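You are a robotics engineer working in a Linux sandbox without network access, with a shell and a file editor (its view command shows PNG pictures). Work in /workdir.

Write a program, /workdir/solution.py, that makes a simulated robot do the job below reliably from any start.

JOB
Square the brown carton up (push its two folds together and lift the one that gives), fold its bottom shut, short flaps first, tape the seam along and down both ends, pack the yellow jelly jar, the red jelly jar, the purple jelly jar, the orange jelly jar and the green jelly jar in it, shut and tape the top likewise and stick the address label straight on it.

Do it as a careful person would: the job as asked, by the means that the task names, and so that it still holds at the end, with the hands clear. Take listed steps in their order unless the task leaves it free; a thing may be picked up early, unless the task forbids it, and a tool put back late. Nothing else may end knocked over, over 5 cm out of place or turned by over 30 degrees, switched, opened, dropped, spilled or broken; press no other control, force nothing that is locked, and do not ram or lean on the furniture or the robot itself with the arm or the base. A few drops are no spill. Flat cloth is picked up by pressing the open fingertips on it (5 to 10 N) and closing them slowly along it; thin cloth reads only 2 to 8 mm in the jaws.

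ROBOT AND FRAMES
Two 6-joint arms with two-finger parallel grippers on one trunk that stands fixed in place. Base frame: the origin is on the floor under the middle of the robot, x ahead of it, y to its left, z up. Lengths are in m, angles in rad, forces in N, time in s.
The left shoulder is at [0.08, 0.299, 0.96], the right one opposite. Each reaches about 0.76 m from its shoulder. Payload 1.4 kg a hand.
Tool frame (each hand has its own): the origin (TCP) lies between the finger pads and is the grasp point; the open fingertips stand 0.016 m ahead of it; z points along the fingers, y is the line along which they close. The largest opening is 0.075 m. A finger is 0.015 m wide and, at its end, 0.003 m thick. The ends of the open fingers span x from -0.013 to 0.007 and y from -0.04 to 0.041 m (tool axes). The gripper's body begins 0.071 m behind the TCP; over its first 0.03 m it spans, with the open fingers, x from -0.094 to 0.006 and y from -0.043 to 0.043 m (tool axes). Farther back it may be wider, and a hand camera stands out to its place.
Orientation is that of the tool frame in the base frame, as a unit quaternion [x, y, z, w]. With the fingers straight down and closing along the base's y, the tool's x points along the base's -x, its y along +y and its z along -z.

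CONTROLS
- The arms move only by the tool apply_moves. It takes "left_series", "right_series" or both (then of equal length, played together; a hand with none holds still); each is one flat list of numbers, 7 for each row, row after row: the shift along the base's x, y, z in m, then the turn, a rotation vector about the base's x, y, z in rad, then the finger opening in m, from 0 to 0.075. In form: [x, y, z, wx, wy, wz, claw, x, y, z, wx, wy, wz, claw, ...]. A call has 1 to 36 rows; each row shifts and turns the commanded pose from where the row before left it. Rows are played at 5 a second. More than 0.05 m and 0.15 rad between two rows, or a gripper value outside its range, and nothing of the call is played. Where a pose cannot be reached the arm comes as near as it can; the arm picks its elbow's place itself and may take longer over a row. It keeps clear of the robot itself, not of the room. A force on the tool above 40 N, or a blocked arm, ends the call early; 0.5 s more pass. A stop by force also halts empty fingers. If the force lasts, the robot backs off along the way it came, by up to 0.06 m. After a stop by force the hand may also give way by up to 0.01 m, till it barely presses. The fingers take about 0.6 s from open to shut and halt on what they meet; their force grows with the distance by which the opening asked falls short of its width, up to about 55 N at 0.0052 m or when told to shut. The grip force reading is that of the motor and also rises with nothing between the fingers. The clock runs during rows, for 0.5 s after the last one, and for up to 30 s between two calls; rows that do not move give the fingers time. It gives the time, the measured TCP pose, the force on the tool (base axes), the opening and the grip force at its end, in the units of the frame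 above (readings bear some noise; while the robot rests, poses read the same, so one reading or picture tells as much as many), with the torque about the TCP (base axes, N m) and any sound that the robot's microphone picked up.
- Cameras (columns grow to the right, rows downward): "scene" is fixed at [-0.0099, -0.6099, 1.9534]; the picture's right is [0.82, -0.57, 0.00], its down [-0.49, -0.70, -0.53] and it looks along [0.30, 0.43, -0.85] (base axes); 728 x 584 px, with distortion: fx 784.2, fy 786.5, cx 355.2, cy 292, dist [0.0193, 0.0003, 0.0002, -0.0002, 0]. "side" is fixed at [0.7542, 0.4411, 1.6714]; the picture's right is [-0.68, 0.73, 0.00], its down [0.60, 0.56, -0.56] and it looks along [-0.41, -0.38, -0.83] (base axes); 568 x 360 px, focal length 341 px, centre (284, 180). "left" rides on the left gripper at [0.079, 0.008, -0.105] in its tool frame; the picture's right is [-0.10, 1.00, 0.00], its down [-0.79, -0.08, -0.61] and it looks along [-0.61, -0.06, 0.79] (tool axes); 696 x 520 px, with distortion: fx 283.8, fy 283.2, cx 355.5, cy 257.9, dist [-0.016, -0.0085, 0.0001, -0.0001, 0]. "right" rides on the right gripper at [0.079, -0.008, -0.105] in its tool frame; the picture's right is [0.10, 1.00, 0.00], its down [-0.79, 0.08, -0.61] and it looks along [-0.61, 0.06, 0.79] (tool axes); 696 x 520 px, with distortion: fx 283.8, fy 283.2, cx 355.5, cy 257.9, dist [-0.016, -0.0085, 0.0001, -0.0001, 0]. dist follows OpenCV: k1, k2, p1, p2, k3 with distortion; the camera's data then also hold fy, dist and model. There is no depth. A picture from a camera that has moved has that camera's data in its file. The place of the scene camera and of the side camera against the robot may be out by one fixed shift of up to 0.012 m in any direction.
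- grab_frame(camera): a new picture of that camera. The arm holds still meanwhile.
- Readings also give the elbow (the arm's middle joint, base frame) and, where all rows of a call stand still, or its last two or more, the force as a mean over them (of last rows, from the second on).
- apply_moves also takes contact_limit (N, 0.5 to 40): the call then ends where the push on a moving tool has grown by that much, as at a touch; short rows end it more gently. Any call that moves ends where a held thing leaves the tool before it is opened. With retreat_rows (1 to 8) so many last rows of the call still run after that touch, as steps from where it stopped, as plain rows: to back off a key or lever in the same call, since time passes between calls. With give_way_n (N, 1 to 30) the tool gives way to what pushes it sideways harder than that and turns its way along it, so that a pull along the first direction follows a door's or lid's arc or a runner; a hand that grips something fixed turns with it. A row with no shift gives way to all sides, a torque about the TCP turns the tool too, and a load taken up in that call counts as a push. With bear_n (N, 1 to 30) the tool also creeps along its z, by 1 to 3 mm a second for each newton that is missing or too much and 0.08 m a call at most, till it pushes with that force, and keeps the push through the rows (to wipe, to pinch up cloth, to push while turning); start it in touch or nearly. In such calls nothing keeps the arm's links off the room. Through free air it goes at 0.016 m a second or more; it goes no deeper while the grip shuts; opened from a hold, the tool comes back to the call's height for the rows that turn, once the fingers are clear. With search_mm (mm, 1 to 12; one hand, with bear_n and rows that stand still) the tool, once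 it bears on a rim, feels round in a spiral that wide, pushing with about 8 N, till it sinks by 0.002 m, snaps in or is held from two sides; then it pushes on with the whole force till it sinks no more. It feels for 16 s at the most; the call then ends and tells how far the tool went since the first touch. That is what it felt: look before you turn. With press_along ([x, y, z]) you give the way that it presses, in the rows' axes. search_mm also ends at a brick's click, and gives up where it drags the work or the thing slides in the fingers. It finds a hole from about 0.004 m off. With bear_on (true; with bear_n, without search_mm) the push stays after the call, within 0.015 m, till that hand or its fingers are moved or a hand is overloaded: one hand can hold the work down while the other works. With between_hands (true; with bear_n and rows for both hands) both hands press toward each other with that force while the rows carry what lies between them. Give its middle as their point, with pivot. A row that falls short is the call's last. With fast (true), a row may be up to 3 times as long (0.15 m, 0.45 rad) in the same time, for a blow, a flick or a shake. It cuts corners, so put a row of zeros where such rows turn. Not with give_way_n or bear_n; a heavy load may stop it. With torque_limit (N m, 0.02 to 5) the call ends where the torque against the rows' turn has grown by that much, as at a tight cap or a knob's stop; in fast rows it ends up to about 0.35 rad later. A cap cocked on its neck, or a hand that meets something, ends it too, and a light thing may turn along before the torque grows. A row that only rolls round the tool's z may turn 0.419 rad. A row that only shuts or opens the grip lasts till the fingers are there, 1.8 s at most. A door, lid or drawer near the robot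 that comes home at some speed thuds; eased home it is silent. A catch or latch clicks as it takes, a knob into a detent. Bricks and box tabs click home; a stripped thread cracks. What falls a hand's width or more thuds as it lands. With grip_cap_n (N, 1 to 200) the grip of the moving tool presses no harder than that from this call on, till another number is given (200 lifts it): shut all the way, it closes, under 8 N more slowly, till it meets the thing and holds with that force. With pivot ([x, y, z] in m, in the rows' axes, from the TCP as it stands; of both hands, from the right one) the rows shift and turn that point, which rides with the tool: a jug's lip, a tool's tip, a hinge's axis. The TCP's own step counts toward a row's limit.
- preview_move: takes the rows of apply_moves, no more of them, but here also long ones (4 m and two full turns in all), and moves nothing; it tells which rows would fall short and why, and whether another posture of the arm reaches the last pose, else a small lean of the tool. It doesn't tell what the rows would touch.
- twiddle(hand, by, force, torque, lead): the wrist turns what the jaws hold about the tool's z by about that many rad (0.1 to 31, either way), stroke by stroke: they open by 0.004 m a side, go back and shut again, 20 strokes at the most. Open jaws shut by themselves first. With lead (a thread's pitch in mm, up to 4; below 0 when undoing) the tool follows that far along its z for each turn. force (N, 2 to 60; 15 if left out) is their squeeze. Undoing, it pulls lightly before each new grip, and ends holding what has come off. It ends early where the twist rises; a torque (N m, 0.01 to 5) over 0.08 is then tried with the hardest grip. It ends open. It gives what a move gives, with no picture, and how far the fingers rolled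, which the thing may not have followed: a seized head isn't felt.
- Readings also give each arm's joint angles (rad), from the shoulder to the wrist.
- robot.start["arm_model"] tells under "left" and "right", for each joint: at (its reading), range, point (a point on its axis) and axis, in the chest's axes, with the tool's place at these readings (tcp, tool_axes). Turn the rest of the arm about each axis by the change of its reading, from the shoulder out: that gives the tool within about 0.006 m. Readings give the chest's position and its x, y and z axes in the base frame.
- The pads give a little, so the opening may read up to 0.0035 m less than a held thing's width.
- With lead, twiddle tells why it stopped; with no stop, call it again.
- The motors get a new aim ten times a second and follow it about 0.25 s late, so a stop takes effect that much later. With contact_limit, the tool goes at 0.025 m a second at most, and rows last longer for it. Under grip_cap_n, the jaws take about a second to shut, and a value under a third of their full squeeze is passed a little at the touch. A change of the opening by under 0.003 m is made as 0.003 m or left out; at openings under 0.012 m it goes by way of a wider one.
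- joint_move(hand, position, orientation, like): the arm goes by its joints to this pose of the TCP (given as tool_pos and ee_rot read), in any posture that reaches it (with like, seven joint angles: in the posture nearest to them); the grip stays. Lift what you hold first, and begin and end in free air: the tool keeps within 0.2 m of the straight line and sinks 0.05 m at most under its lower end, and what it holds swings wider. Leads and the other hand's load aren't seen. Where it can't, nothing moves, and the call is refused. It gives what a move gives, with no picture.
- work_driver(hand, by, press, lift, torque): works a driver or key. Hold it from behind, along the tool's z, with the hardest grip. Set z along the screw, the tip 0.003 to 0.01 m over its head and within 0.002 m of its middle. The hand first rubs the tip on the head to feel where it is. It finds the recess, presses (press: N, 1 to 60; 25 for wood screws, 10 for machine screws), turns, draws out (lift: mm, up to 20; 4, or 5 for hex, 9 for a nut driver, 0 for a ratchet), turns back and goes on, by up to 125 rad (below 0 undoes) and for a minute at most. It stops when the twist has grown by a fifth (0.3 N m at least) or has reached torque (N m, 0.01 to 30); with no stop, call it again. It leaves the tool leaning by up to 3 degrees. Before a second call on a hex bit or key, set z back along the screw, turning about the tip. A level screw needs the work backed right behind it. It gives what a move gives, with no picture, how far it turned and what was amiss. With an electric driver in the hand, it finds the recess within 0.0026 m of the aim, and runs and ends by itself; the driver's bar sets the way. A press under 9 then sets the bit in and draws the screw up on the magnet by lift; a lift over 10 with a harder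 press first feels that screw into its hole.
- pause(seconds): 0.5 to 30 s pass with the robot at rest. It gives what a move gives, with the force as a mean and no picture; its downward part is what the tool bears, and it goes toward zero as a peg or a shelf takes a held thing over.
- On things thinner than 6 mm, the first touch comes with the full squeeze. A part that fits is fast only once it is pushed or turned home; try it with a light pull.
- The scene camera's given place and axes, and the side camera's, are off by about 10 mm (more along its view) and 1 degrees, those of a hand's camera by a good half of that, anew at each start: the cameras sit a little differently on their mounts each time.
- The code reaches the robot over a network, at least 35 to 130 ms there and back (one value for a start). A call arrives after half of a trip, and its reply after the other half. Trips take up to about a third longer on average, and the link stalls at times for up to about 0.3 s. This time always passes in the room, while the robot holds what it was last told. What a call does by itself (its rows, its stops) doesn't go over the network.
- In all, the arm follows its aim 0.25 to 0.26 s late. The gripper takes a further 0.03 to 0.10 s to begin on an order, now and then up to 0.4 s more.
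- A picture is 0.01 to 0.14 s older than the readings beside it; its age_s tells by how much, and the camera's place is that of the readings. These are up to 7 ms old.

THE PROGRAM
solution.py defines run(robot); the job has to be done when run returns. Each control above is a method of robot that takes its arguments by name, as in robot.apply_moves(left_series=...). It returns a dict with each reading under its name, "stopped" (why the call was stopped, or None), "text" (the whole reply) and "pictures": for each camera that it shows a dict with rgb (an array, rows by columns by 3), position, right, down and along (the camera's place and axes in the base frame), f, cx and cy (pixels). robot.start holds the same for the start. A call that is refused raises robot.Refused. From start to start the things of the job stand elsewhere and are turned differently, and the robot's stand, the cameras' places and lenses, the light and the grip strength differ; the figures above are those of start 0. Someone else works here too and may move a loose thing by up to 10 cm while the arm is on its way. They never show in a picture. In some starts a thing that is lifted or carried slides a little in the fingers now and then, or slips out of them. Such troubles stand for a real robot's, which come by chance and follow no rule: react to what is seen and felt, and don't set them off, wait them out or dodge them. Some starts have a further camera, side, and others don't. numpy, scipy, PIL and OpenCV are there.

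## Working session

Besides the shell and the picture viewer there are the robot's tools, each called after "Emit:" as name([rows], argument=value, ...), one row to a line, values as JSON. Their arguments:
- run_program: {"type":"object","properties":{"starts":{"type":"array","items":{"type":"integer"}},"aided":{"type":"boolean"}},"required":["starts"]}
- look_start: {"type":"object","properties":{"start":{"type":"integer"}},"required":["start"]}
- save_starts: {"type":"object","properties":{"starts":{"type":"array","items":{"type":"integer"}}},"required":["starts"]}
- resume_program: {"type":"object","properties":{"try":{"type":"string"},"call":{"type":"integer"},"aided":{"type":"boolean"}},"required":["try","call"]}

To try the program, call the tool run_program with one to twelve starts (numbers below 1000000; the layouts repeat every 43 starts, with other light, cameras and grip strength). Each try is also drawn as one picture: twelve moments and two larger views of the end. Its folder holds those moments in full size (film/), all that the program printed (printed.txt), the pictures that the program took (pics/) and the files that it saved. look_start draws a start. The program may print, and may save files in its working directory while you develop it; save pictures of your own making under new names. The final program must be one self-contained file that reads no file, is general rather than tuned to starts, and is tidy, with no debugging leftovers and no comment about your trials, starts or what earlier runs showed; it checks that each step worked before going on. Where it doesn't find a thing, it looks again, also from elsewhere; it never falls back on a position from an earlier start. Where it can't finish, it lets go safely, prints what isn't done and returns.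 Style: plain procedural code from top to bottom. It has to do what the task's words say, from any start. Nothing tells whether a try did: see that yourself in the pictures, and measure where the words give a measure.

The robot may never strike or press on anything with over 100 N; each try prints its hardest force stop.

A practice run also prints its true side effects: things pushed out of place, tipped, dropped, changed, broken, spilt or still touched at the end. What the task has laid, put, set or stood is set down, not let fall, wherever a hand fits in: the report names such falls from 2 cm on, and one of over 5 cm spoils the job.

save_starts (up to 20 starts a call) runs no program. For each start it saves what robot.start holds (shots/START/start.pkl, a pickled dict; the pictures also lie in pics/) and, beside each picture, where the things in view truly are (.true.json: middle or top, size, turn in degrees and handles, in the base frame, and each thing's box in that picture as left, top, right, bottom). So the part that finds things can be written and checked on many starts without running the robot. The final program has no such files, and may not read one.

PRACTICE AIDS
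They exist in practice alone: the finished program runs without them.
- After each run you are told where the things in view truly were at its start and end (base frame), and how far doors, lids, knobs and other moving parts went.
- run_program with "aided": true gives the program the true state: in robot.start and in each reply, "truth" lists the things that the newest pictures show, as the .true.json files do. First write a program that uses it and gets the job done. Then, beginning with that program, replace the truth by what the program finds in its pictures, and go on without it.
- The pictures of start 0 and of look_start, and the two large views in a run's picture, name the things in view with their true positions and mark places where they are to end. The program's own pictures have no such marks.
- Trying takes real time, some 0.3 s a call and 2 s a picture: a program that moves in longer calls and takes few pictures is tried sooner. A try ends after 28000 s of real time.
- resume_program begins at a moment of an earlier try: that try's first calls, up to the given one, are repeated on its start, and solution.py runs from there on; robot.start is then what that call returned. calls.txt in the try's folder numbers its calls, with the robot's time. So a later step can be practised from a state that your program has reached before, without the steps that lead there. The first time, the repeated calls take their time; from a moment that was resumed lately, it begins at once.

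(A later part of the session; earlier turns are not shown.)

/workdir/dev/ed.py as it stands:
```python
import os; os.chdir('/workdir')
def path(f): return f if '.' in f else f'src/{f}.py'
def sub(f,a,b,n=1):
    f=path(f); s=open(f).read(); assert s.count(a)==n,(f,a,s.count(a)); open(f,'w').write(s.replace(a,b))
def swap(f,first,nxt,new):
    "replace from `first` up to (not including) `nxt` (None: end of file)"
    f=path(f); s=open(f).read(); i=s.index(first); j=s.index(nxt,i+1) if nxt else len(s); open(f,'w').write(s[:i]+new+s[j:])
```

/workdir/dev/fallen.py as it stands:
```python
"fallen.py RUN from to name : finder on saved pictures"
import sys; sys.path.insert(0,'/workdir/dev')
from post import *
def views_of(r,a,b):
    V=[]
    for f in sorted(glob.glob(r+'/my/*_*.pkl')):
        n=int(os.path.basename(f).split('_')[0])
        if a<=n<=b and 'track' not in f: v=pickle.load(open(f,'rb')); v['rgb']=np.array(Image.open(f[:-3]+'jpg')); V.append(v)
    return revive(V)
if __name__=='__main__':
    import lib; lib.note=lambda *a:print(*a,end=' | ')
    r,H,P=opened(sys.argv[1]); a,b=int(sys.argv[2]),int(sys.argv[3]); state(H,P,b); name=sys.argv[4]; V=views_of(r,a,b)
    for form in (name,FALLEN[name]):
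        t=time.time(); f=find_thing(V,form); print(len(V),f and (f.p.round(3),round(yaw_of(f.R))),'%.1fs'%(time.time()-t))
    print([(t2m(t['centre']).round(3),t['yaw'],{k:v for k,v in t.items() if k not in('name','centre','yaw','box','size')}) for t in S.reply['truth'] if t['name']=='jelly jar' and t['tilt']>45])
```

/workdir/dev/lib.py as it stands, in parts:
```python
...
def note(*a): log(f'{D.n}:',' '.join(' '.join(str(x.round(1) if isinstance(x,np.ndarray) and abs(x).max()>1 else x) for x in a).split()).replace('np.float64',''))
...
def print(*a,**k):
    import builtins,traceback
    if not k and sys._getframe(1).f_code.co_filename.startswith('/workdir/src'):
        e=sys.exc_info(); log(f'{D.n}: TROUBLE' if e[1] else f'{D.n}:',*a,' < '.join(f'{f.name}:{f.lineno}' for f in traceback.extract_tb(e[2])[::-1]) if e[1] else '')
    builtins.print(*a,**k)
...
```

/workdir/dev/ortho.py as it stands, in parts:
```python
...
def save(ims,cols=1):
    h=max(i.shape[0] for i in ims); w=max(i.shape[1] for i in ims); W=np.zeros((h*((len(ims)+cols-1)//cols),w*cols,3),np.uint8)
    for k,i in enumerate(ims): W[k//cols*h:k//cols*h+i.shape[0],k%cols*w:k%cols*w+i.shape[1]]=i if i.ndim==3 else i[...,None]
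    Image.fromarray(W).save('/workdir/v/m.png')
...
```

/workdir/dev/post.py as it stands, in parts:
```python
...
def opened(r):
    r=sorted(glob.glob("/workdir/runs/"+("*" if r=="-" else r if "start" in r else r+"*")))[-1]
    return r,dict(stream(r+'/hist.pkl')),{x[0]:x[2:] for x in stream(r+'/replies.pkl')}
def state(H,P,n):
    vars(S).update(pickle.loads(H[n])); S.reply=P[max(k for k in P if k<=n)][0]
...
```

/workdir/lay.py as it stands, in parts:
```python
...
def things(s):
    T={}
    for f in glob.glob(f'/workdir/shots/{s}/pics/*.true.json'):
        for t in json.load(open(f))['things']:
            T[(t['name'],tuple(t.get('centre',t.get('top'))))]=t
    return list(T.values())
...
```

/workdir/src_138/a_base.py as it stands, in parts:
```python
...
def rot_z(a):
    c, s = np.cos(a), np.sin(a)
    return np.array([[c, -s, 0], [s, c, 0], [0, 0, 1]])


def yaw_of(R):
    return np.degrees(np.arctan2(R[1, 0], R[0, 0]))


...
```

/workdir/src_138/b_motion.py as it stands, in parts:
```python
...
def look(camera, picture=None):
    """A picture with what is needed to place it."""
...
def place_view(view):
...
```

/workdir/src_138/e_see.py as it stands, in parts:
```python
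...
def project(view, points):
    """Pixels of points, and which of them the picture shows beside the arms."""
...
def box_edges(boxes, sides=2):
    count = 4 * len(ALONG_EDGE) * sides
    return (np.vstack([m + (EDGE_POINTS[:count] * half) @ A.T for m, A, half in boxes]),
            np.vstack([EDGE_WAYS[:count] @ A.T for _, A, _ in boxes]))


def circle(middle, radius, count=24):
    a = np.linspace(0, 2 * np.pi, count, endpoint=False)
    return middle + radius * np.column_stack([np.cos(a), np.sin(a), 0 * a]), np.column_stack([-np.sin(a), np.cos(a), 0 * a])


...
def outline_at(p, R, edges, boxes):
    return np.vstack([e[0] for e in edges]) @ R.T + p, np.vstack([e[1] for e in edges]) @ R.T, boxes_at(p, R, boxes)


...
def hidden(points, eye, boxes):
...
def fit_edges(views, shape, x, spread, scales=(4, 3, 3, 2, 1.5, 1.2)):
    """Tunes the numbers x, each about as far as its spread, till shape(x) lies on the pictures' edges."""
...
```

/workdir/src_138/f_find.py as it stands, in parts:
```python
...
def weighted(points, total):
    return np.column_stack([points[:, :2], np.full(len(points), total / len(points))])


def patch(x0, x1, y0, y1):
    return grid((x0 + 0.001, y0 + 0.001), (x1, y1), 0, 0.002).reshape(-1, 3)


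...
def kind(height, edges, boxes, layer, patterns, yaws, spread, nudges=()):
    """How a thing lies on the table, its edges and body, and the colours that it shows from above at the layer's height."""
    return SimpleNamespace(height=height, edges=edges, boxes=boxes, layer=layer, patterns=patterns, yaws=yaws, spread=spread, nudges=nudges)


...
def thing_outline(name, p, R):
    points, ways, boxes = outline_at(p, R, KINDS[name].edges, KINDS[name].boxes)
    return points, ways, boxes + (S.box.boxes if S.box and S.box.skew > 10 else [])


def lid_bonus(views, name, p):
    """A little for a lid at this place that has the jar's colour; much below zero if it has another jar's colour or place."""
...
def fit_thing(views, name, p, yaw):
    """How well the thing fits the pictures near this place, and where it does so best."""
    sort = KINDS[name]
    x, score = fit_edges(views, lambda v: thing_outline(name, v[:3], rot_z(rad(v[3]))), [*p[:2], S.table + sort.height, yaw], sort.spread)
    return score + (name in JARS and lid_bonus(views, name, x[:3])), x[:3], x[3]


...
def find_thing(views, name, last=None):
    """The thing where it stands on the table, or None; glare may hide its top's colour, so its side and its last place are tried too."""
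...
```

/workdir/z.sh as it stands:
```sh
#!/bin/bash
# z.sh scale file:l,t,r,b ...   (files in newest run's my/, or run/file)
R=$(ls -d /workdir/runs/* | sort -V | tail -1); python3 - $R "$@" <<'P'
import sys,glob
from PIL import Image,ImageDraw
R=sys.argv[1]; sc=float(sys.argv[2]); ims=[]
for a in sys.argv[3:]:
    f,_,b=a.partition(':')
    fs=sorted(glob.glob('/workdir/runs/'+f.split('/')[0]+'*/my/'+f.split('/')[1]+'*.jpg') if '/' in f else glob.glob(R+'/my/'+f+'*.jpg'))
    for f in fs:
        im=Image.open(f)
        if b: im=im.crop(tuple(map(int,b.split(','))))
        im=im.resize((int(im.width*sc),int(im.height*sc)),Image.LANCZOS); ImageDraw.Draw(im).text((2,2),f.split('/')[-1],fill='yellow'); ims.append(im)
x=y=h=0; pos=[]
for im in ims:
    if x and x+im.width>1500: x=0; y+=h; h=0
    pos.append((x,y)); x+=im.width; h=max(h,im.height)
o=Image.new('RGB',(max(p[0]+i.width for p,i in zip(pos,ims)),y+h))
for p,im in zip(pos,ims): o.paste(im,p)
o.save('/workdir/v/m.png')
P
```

View /workdir/v/m.png

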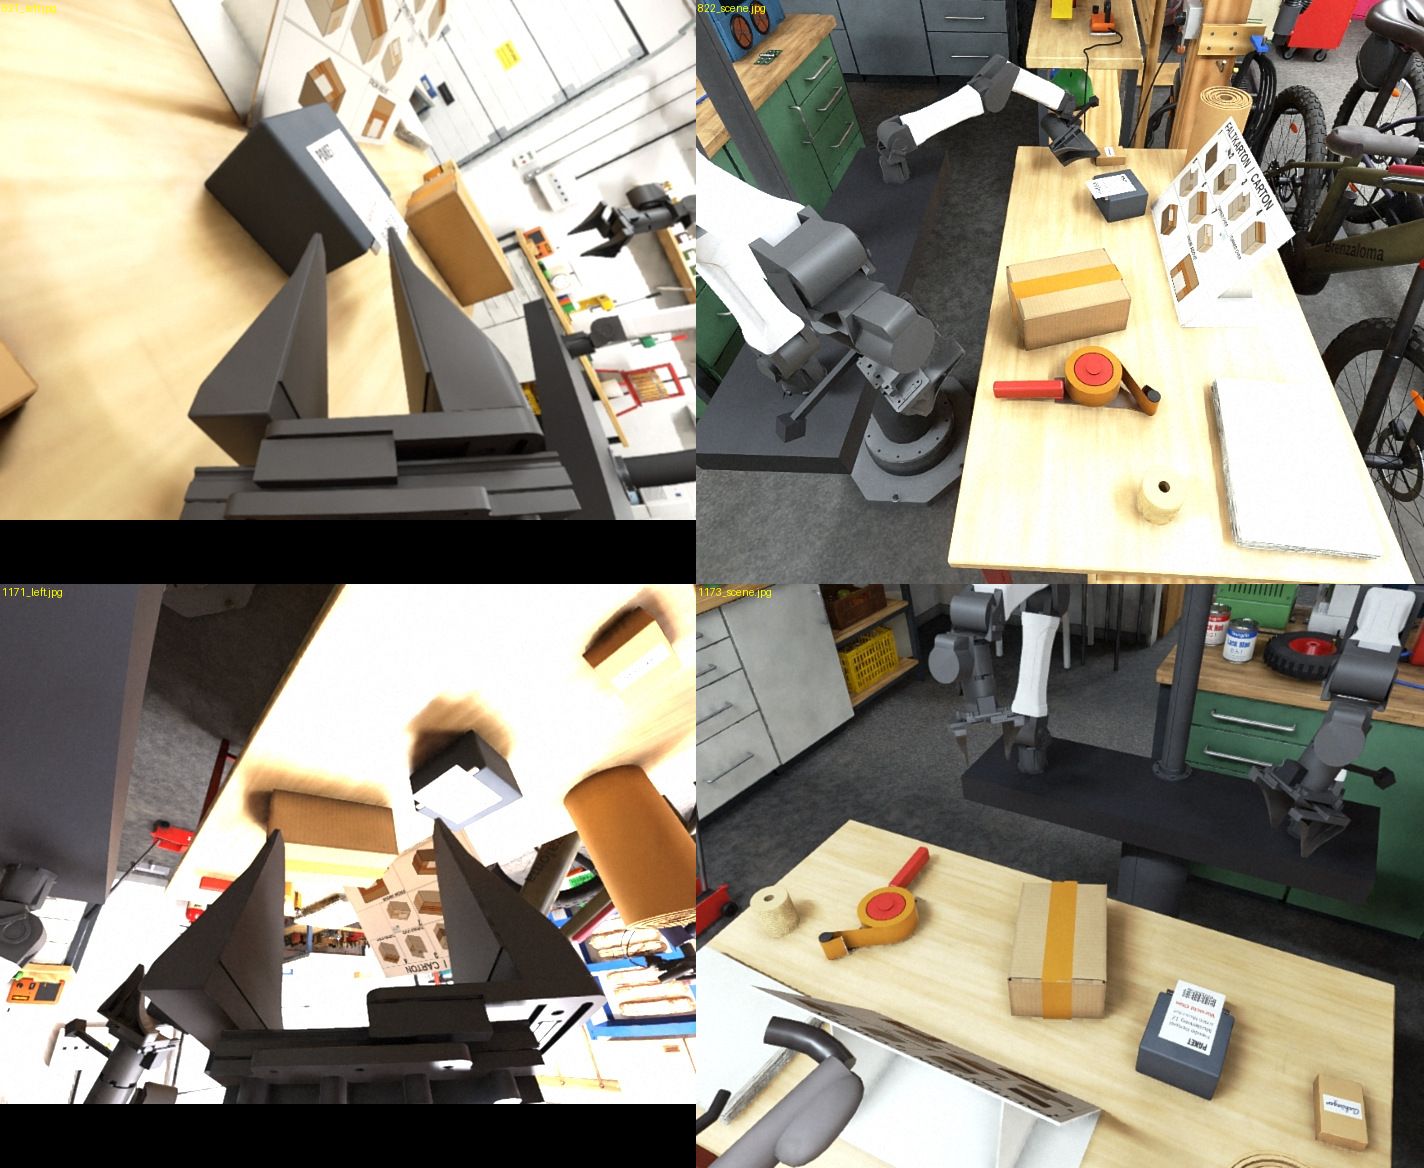

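```bash
cd /workdir && cat dev/post.py | head -30; cat > dev/labels.py <<'EOF'
"labels.py : label finder on the saved surveys"
import sys; sys.path.insert(0,'/workdir/dev')
from fallen import *
import lib; lib.note=lambda *a:None
def load(r):
    f='/tmp/sv_'+os.path.basename(r)+'.pkl'
    rr,H,P=opened(os.path.basename(r))
    T=[t for k in sorted(P) if k<45 for t in P[k][-2].get('truth',[])] if isinstance(P,dict) else []
    return rr,H,P,T
if __name__=='__main__':
    for r in sorted(sum((glob.glob(f'/workdir/runs/{a}*') for a in sys.argv[1:]),[])):
        if not os.path.exists(r+'/my/003_left.pkl'): continue
        rr,H,P=opened(os.path.basename(r)); state(H,P,41)
        T=[]
        for k in sorted(P):
            if k<45: state(H,P,k); T+=S.reply.get('truth',[])
        state(H,P,42)
        lab=[t for t in T if t['name']=='address label' and 'centre' in t][0]
        V=[place_view(v) for v in views_of(rr,0,37) if v['hand'] in HANDS]
        M=np.array([t.p for n,t in S.things.items() if n in JARS]); J=np.array([t['centre'] for t in T if t['name']=='jelly jar' and 'centre' in t])
        Pj=J[cdist(M[:,:2],J[:,:2]).argmin(1)]; a,b=Pj-Pj.mean(0),M-M.mean(0); A=rot_z(np.arctan2(np.cross(a,b)[:,2].sum(),(a*b)[:,:2].sum()))
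        true=A@(vec(*lab['centre'])-Pj.mean(0))+M.mean(0)+0.0325*EZ; ty=lab['yaw']+90+yaw_of(A)
        S.things={k:v for k,v in S.things.items() if k==GUN}
        t0=time.time(); f=find_thing(V,LABEL)
        print(os.path.basename(r)[:3],os.path.basename(r)[9:],f and (round(f.score,2),((f.p-true)@f.R*1000).round().astype(int).tolist(),round(yaw_of(f.R)-ty,1)),'%.0fs'%(time.time()-t0),flush=True)
EOF
python3 dev/labels.py 138 2>&1 | tail -14
```

```text
"post.py RUN(e.g. 105_start17 or - for newest) from to : tips in the carton's frame (mm), miss from aim, forces, truth per call"
import sys; sys.path.insert(0,'/workdir/dev')
from lib import *
def stream(f):
    f=open(f,'rb')
    try:
        while 1: yield pickle.load(f)
    except EOFError: pass
def opened(r):
    r=sorted(glob.glob("/workdir/runs/"+("*" if r=="-" else r if "start" in r else r+"*")))[-1]
    return r,dict(stream(r+'/hist.pkl')),{x[0]:x[2:] for x in stream(r+'/replies.pkl')}
def state(H,P,n):
    vars(S).update(pickle.loads(H[n])); S.reply=P[max(k for k in P if k<=n)][0]
if __name__=='__main__':
    r,H,P=opened(sys.argv[1]); last={}
    for n in range(int(sys.argv[2]),int(sys.argv[3])+1):
        if n not in P or n not in H: continue
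        state(H,P,n); o=f"{n} {P[n][1] if len(P[n])>1 else ''} "; b=ground(S.box) if S.box.stance == LYING and not os.environ.get('B') else S.box
        for h in HANDS:
            p,R=where(h); t=tip_in(b,h); a=(S.aim[h][0]+S.aim[h][1]@TIP-b.middle)@b.axes
            if h not in last or np.linalg.norm(p-last[h])>0.0007: o+=f"{h[0].upper()}{(t*1e3).round().astype(int)} e{((t-a)*1e3).round().astype(int)} r{np.degrees(np.linalg.norm(rotvec(R@S.aim[h][1].T))):.0f} F{(force(h)@b.axes).round().astype(int)} o{opening(h)*1e3:.0f} "
            last[h]=p
        print(' '.join((o+'| '+terr(S.box)+' '+tsum()+(' STOP' if S.reply['stopped'] else '')+' '+str(S.reply.get('heard',''))).split()).replace('[ ','['))
138 193 (np.float64(0.94), [1, -1, -3], np.float64(0.4)) 2s
138 246 (np.float64(0.54), [1, 12, -4], np.float64(-89.3)) 4s
138 252 (np.float64(1.07), [0, 0, -2], np.float64(-0.3)) 2s
138 301 (np.float64(1.04), [0, 0, -2], np.float64(0.3)) 2s
138 303 (np.float64(1.14), [0, 0, -2], np.float64(0.0)) 2s
138 304 (np.float64(1.06), [0, -1, -1], np.float64(0.1)) 2s
138 305 (np.float64(1.06), [0, -1, -2], np.float64(0.1)) 2s
138 306 (np.float64(1.03), [-1, -1, -5], np.float64(-0.2)) 2s
138 311 (np.float64(1.02), [-1, -2, -1], np.float64(-0.1)) 2s
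138 314 (np.float64(1.1), [2, -2, -2], np.float64(0.3)) 2s
138 319 (np.float64(1.09), [-1, 0, -2], np.float64(0.5)) 2s
138 320 None 4s
```

```bash
cd /workdir && cat > /tmp/l2.py <<'EOF'
import sys; sys.path.insert(0,'/workdir/dev')
from labels import *
rows=[]
for name in ('138_start246','138_start320','138_start252'):
    rr,H,P=opened(name); state(H,P,41); T=[]
    for k in sorted(P):
        if k<45: state(H,P,k); T+=S.reply.get('truth',[])
    state(H,P,42 if '320' not in name else 81)
    lab=[t for t in T if t['name']=='address label' and 'centre' in t][0]
    print([ (t['name'],t.get('size'),t.get('centre')) for t in T if 'label' in t['name']][:3])
    V=[place_view(v) for v in views_of(rr,0,37) if v['hand'] in HANDS]
    M=np.array([t.p for n,t in S.things.items() if n in JARS]); J=np.array([t['centre'] for t in T if t['name']=='jelly jar' and 'centre' in t])
    Pj=J[cdist(M[:,:2],J[:,:2]).argmin(1)]; a,b=Pj-Pj.mean(0),M-M.mean(0); A=rot_z(np.arctan2(np.cross(a,b)[:,2].sum(),(a*b)[:,:2].sum()))
    true=A@(vec(*lab['centre'])-Pj.mean(0))+M.mean(0)+0.0325*EZ; R=rot_z(rad(lab['yaw']+90+yaw_of(A)))
    tiles=[]
    for v in V:
        px,sh=project(v,true[None])
        if sh[0] and len(tiles)<5:
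            im=cv2.copyMakeBorder(v['rgb'],100,100,100,100,cv2.BORDER_CONSTANT); x,y=px[0].astype(int)
            im=cv2.resize(im[y+20:y+180,x+20:x+180],(320,320),interpolation=cv2.INTER_CUBIC)
            pts,_,bx=outline_at(true,R,KINDS[LABEL].edges+[box_edges(KINDS[LABEL].boxes,3)],KINDS[LABEL].boxes)
            q,_=project(v,pts[~hidden(pts,v['place'],bx)])
            for u in q: cv2.circle(im,tuple(((u-(x-80,y-80)+0.5)*2).astype(int)),1,(255,0,0),-1)
            tiles.append(im)
    rows.append(np.hstack(tiles+[tiles[0]*0]*(5-len(tiles))))
Image.fromarray(np.vstack(rows)).save('/workdir/v/m.png')
EOF
python3 /tmp/l2.py
```

```text
[('address label', [0.076, 0.114, 0.0], [0.609, 0.344, 0.815]), ('label feeder', [0.12, 0.118, 0.075], [0.633, 0.353, 0.777]), ('address label', [0.076, 0.114, 0.0], [0.609, 0.344, 0.815])]
[('address label', [0.076, 0.114, 0.0], [0.54, 0.205, 0.815]), ('label feeder', [0.12, 0.118, 0.075], [0.566, 0.205, 0.777]), ('address label', [0.076, 0.114, 0.0], [0.54, 0.205, 0.815])]
[('address label', [0.076, 0.114, 0.0], [0.556, 0.349, 0.815]), ('label feeder', [0.12, 0.118, 0.075], [0.581, 0.343, 0.777]), ('address label', [0.076, 0.114, 0.0], [0.556, 0.349, 0.815])]
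```

View /workdir/v/m.png

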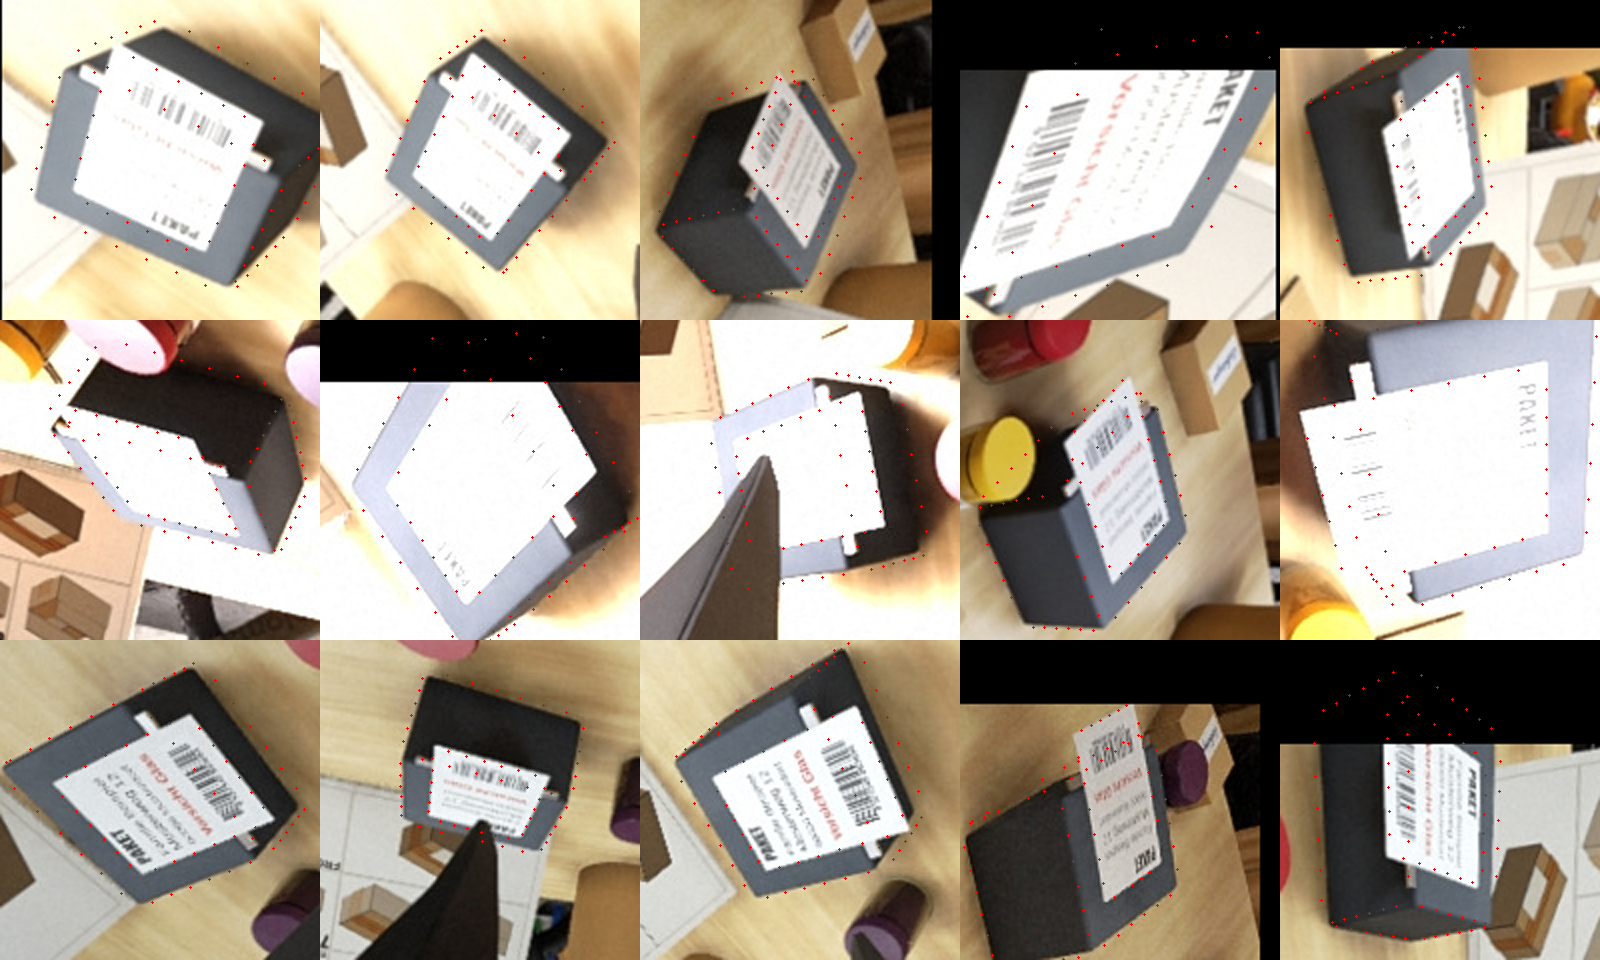

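```bash
cd /workdir && for s in 193 252 301 311; do sed -n '/STEP 10/,$p' runs/138_start$s/log.txt | grep -E "thing add|wiper" | cut -c1-60; ls runs/138_start$s/my/*.jpg | tail -13 | xargs -n1 basename | tr '\n' ' '; echo; done
```

```text
930: thing address label [0 -1 1]
954: wiper 1 [([0.518, -0.035, 0.853], -70.0, 2)]
925_scene.jpg 929_left.jpg 930_scene.jpg 939_left.jpg 940_right.jpg 941_scene.jpg 944_left.jpg 945_right.jpg 946_scene.jpg 972_left.jpg 975_left.jpg 976_right.jpg 977_scene.jpg 
855: thing address label [-1 2 -1]
884: wiper 1 [([0.484, -0.005, 0.852], -73.0, 0)]
850_scene.jpg 854_left.jpg 855_scene.jpg 865_left.jpg 866_right.jpg 867_scene.jpg 870_left.jpg 871_right.jpg 872_scene.jpg 900_left.jpg 903_left.jpg 904_right.jpg 905_scene.jpg 
797: thing address label [-1 1 1]
819: wiper 1 [([0.474, -0.009, 0.853], -69.0, 3)]
792_scene.jpg 796_left.jpg 797_scene.jpg 807_left.jpg 808_right.jpg 809_scene.jpg 812_left.jpg 813_right.jpg 814_scene.jpg 833_left.jpg 836_left.jpg 837_right.jpg 838_scene.jpg 
873: thing address label [0 -2 -3]
900: wiper 1 [([0.491, -0.021, 0.853], -74.0, 1)]
868_scene.jpg 872_left.jpg 873_scene.jpg 882_left.jpg 883_right.jpg 884_scene.jpg 887_left.jpg 888_right.jpg 889_scene.jpg 914_left.jpg 917_left.jpg 918_right.jpg 919_scene.jpg 
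```

```bash
cd /workdir && ./z.sh 0.75 138_start193/939 138_start193/940 138_start193/941 138_start301/807 138_start301/809 138_start301/833
```

```text
(no output)
```

View /workdir/v/m.png

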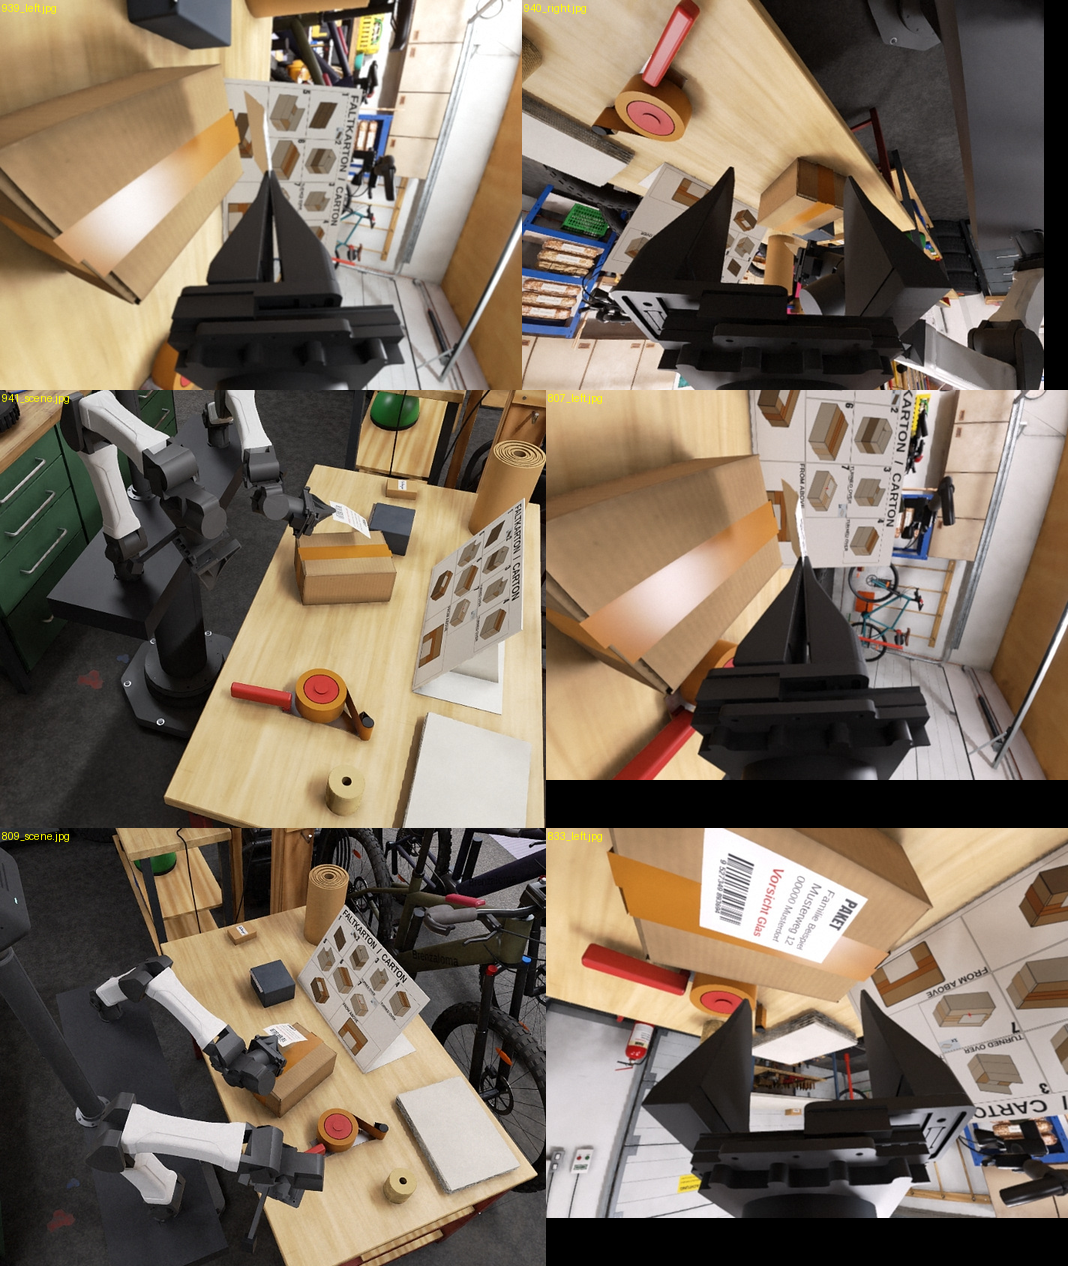

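```bash
cd /workdir && cat > /tmp/e3.py <<'EOF'
import sys; sys.path.insert(0,'dev')
from ed import sub
sub('f_find', '''KINDS[LABEL] = kind(0.075, [box_edges([(0 * EZ, np.eye(3), LABEL_HALF)])], [(vec(0.026, 0, -0.039), np.eye(3), vec(0.059, 0.06, 0.036))], 0.075,
                    {"white": [weighted(patch(-0.055, 0.055, -0.036, 0.036), 0.6), weighted(FEEDER_RIM, -0.3)], "dark": [weighted(FEEDER_RIM, 0.4)]},
                    np.arange(-70, 71, 2), (0.01, 0.01, 0.002, 3), [(0.006 * d, 0) for d in (EX, -EX, EY, -EY)])
''', '''KINDS[LABEL] = kind(0.075, [LABEL_EDGES, box_edges([FEEDER], 3)], [FEEDER], 0.075,
                    {"white": [weighted(patch(-0.055, 0.055, -0.036, 0.036), 0.4), weighted(FEEDER_RIM, -0.2)], "dark": [weighted(FEEDER_RIM, 0.2)],
                     "edge": [weighted(LABEL_EDGES[0], 0.6), weighted(FEEDER_RIM, -0.4)]}, np.arange(-70, 71, 2), (0.01, 0.01, 0.002, 3),
                    [(0.006 * d, 0) for d in (EX, -EX, EY, -EY)] + [(FEEDER[0] - rot_z(rad(a)) @ FEEDER[0], a) for a in (-90, 90)])
''')
sub('f_find', '''JAR_RADIUS, JAR_HEIGHT, LABEL_HALF = 0.025, 0.065, vec(0.057, 0.038, 0)
''', '''JAR_RADIUS, JAR_HEIGHT, LABEL_HALF = 0.025, 0.065, vec(0.057, 0.038, 0)
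LABEL_EDGES, FEEDER = box_edges([(0 * EZ, np.eye(3), LABEL_HALF)]), (vec(0.029, 0, -0.038), np.eye(3), vec(0.055, 0.059, 0.037))
''')
sub('f_find', '''    x, score = fit_edges(views, lambda v: thing_outline(name, v[:3], rot_z(rad(v[3]))), [*p[:2], S.table + sort.height, yaw], sort.spread)
    return score + (name in JARS and lid_bonus(views, name, x[:3])), x[:3], x[3]
''', '''    x, score = fit_edges(views, lambda v: thing_outline(name, v[:3], rot_z(rad(v[3]))), [*p[:2], S.table + sort.height, yaw], sort.spread)
    return score, x[:3], x[3]
''')
sub('f_find', '''        return score + 0.5 * (rough - 0.4), p, yaw, rough
''', '''        return score + (name in JARS and lid_bonus(views, name, p)) + 0.5 * (rough - 0.4), p, yaw, rough
''')
sub('k_carry', '''    old = S.things[name].p
    score, p, _ = fit_thing([look(hand), look(SCENE)], name, old, 0)
    note("close", name, round(score, 2), (p - old) * 1000)
    return score < 0.4 or''', '''    old, views = S.things[name].p, [look(hand), look(SCENE)]
    score, p, _ = fit_thing(views, name, old, 0)
    note("close", name, round(score, 2), round(lid_bonus(views, name, p), 2), (p - old) * 1000)
    return score + max(lid_bonus(views, name, p), 0) < 0.4 or''')
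EOF
python3 /tmp/e3.py; (python3 dev/labels.py 138 135 > /tmp/a.txt 2>&1 & python3 dev/labels.py 137 136 > /tmp/b.txt 2>&1; wait); cat /tmp/a.txt /tmp/b.txt | sed 's/np.float64//g'
```

```text
135 136 ((0.95), [1, 1, -3], (-0.2)) 3s
135 140 ((0.9), [2, -1, -5], (0.2)) 3s
135 141 ((1.02), [-1, 0, -3], (-0.2)) 3s
135 173 ((0.9), [1, -1, -2], (-0.3)) 3s
135 186 ((0.93), [1, -2, -3], (0.3)) 3s
135 187 ((0.95), [2, -1, -3], (0.1)) 3s
135 188 ((0.99), [0, 0, -2], (0.5)) 3s
135 189 ((0.96), [0, 1, 0], (-0.1)) 3s
135 192 ((0.98), [0, -1, -3], (-0.0)) 3s
135 193 ((0.89), [2, -1, -3], (0.1)) 3s
135 194 ((0.88), [1, -3, -3], (-0.4)) 3s
135 196 ((1.01), [2, -1, -3], (0.0)) 3s
138 193 ((0.88), [2, -1, -3], (0.1)) 3s
138 246 ((0.86), [1, -1, -4], (0.3)) 3s
138 252 ((1.02), [0, 0, -2], (-0.4)) 3s
138 301 ((1.03), [1, 0, -3], (0.5)) 3s
138 303 ((1.06), [2, 0, -3], (0.2)) 3s
138 304 ((1.01), [0, -1, -1], (-0.1)) 3s
138 305 ((1.04), [1, -1, -2], (0.1)) 3s
138 306 ((0.99), [0, -1, -5], (-0.5)) 3s
138 311 ((0.98), [0, -2, -2], (-0.1)) 3s
138 314 ((0.97), [2, -2, -3], (0.1)) 3s
138 319 ((0.99), [0, -1, -2], (0.3)) 3s
138 320 ((0.73), [0, -1, -1], (-0.1)) 3s
136 200 ((0.98), [2, 0, -2], (-0.3)) 3s
136 201 ((0.98), [2, 1, -2], (-0.3)) 3s
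136 202 ((0.96), [0, -2, -2], (0.3)) 3s
136 203 ((0.98), [1, -2, -4], (0.3)) 3s
136 204 ((1.03), [1, -1, -2], (-0.4)) 3s
136 205 ((1.01), [0, 1, -1], (0.1)) 3s
136 206 ((1.04), [1, -1, -3], (0.4)) 3s
136 207 ((0.97), [2, -1, -3], (0.3)) 3s
137 193 ((0.89), [2, -1, -3], (0.1)) 3s
137 240 ((0.98), [1, 1, -1], (0.1)) 3s
137 241 ((0.97), [1, 0, -1], (-0.2)) 3s
137 242 ((1.0), [1, 0, -2], (-0.5)) 3s
137 243 ((0.9), [0, -1, -3], (0.1)) 3s
137 245 ((1.02), [0, -2, -1], (0.2)) 3s
137 246 ((0.85), [1, -1, -4], (0.1)) 3s
137 251 ((0.96), [0, 1, -3], (-0.6)) 3s
137 252 ((1.02), [0, -1, -2], (-0.5)) 3s
137 254 ((1.0), [1, -1, -2], (0.6)) 3s
137 256 ((0.99), [0, 2, -2], (-0.2)) 3s
137 257 ((0.97), [1, 0, -3], (0.1)) 3s
```

```bash
cd /workdir && head -4 runs/138_start305/log.txt | cut -c1-200; sed -n '/STEP 3/,$p' runs/138_start305/log.txt | cut -c1-210 | head -32; grep -h -B3 -A3 "cannot be gripped" runs/138_start252/log.txt | cut -c1-200; grep -h -B3 -A3 "no longer" runs/138_start319/log.txt | cut -c1-200; ls runs/138_start305/my/*scene.jpg | tail -12 | xargs -n1 basename | tr '\n' ' '
```

```text
/workdir/runs/138_start305 fcc63330
0: STEP 0 finding the things 0 0
40: survey 0.68 0.97 1.06 1.12 1.11 1.0 1.22 1.2 0.79 [ 1 0 0 0 1 -2] [ 2 0 0 -4 -1 4]
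40: t2m resid [1. 1. 1. 1. 1. 1.]
349: STEP 3 turning the carton over 543 879
355: see 0.55 (0.423,0.029) t0 y-122 s88 [90 90 90 90] | err[0 1 1] y-1.0 s0 t90 bb90 fb90 lb90 rb90 rw88
359: tip 0.435 0.0 1.0
367: see 0.68 (0.384,0.008) t3 y-95 s90 [0 0 0 0] | err[-3 4 3] y0.8 s-2 t180 fb90 lb90 rb90 rw88
371: see 0.69 (0.385,0.007) t3 y-95 s92 [0 4 1 1] | err[-2 3 1] y0.7 s-1 t180 fb90 rb90 rw88
371: place 0.42 0.025000000000000005 -118
374: swing 1.0
385: see 0.60 (0.419,0.021) t0 y-118 s91 [-2 0 2 -1] | err[-1 -1 0] y0.4 s-1 t90 fb90 rb90 rw88
389: STEP 4 packing the yellow jar 613 958
393: yellow 1.09 0.87
393: thing yellow [-1 0 0]
393: TROUBLE pack jar: the yellow jar cannot be gripped grip_on:38 < approach:88 < take_jar:41 < pack_jar:204 < persist:63
403: see 0.68 (0.421,0.023) t0 y-119 s92 [ 0 2 1 -5] | err[0 0 3] y-1.0 s0 t90 ft-4 lb90 rw88
403: park yellow left 0 [0.47 0.263 0.733] 0.7823614961650975
407: yellow 0.97 0.76
407: thing yellow [-1 0 0]
413: close yellow 0.74 [-0.513 -0.348 0.039]
414: reach [-0.1 -0.3 1.9]
#417 apply_moves stopped in row 5 (left hand): the held thing left the tool; the commanded pose is now the measured one
#417 [655] take_jar L[0.475 0.316 0.89 ] e[0 0 0] r0 F[0 1 0] o0 g46 STOP stopped in row 5 (left hand): the held thing left the tool; the commanded pose i
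417: TROUBLE pack jar: a move was stopped (stopped in row 5 (left hand): the held thing left the tool; the commanded pose is now the measured one) play:215 < play:61 < move_both:219 < move:227 < take_jar:55 < p
430: see 0.68 (0.421,0.023) t0 y-119 s92 [ 0 2 1 -4] | err[0 1 3] y-1.1 s0 t90 ft-4 lb90 rw88
430: park yellow left 0 [0.47 0.263 0.733] 0.7828068663201674
434: yellow 0.22 0.27
474: yellow 0.39 0.26
474: fallen yellow 0.69 0.45
474: right left (0, 0) -1.7925985004776732 [0.37 0.223 0.733] 0.6551837986426693
474: TROUBLE pack jar: the yellow jar has fallen over where it cannot be gripped right_jar:165 < seek:54 < see_thing:69 < approach:89 < take_jar:41 < park_jar:122 < pack_jar:201 < persist:63
484: see 0.69 (0.421,0.023) t0 y-119 s92 [ 0 2 1 -5] | err[0 0 3] y-1.0 s0 t90 ft-4 lb90 rw88
524: yellow 0.38 0.36
524: fallen yellow 0.7 0.45
524: right left (0, 0) -1.7849945719220432 [0.37 0.223 0.733] 0.6551837986426693
445: park purple left 20 [0.47 0.448 0.735] 1
449: purple 0.74 0.57
449: thing purple [-5 0 1]
449: TROUBLE pack jar: the purple jar cannot be gripped grip_on:38 < approach:88 < take_jar:41 < park_jar:122 < pack_jar:201 < persist:63
459: see 0.64 (0.421,0.023) t-0 y-118 s90 [ 0 2 -1 2] | err[-1 0 3] y0.2 s-1 t90 rb90 rw89
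459: park purple left 44 [0.47 0.448 0.735] -0.18671436752421797
463: purple 0.79 0.78
398: yellow 1.05 0.97
398: thing yellow [0 1 1]
403: close yellow 0.21 [-0.523 0.258 0.337]
403: TROUBLE pack jar: the yellow jar is no longer between the fingers take_jar:45 < pack_jar:204 < persist:63
413: see 0.68 (0.423,0.025) t-0 y-119 s91 [ 0 -1 1 0] | err[-1 0 3] y-0.9 s-0 t90 rw89
417: yellow 1.07 0.96
417: thing yellow [1 0 0]
413_scene.jpg 430_scene.jpg 434_scene.jpg 474_scene.jpg 484_scene.jpg 524_scene.jpg 534_scene.jpg 574_scene.jpg 584_scene.jpg 624_scene.jpg 634_scene.jpg 674_scene.jpg 
```

```bash
cd /workdir && ./z.sh 1 138_start305/413 138_start305/474 138_start305/433 138_start319/402
```

```text
(no output)
```

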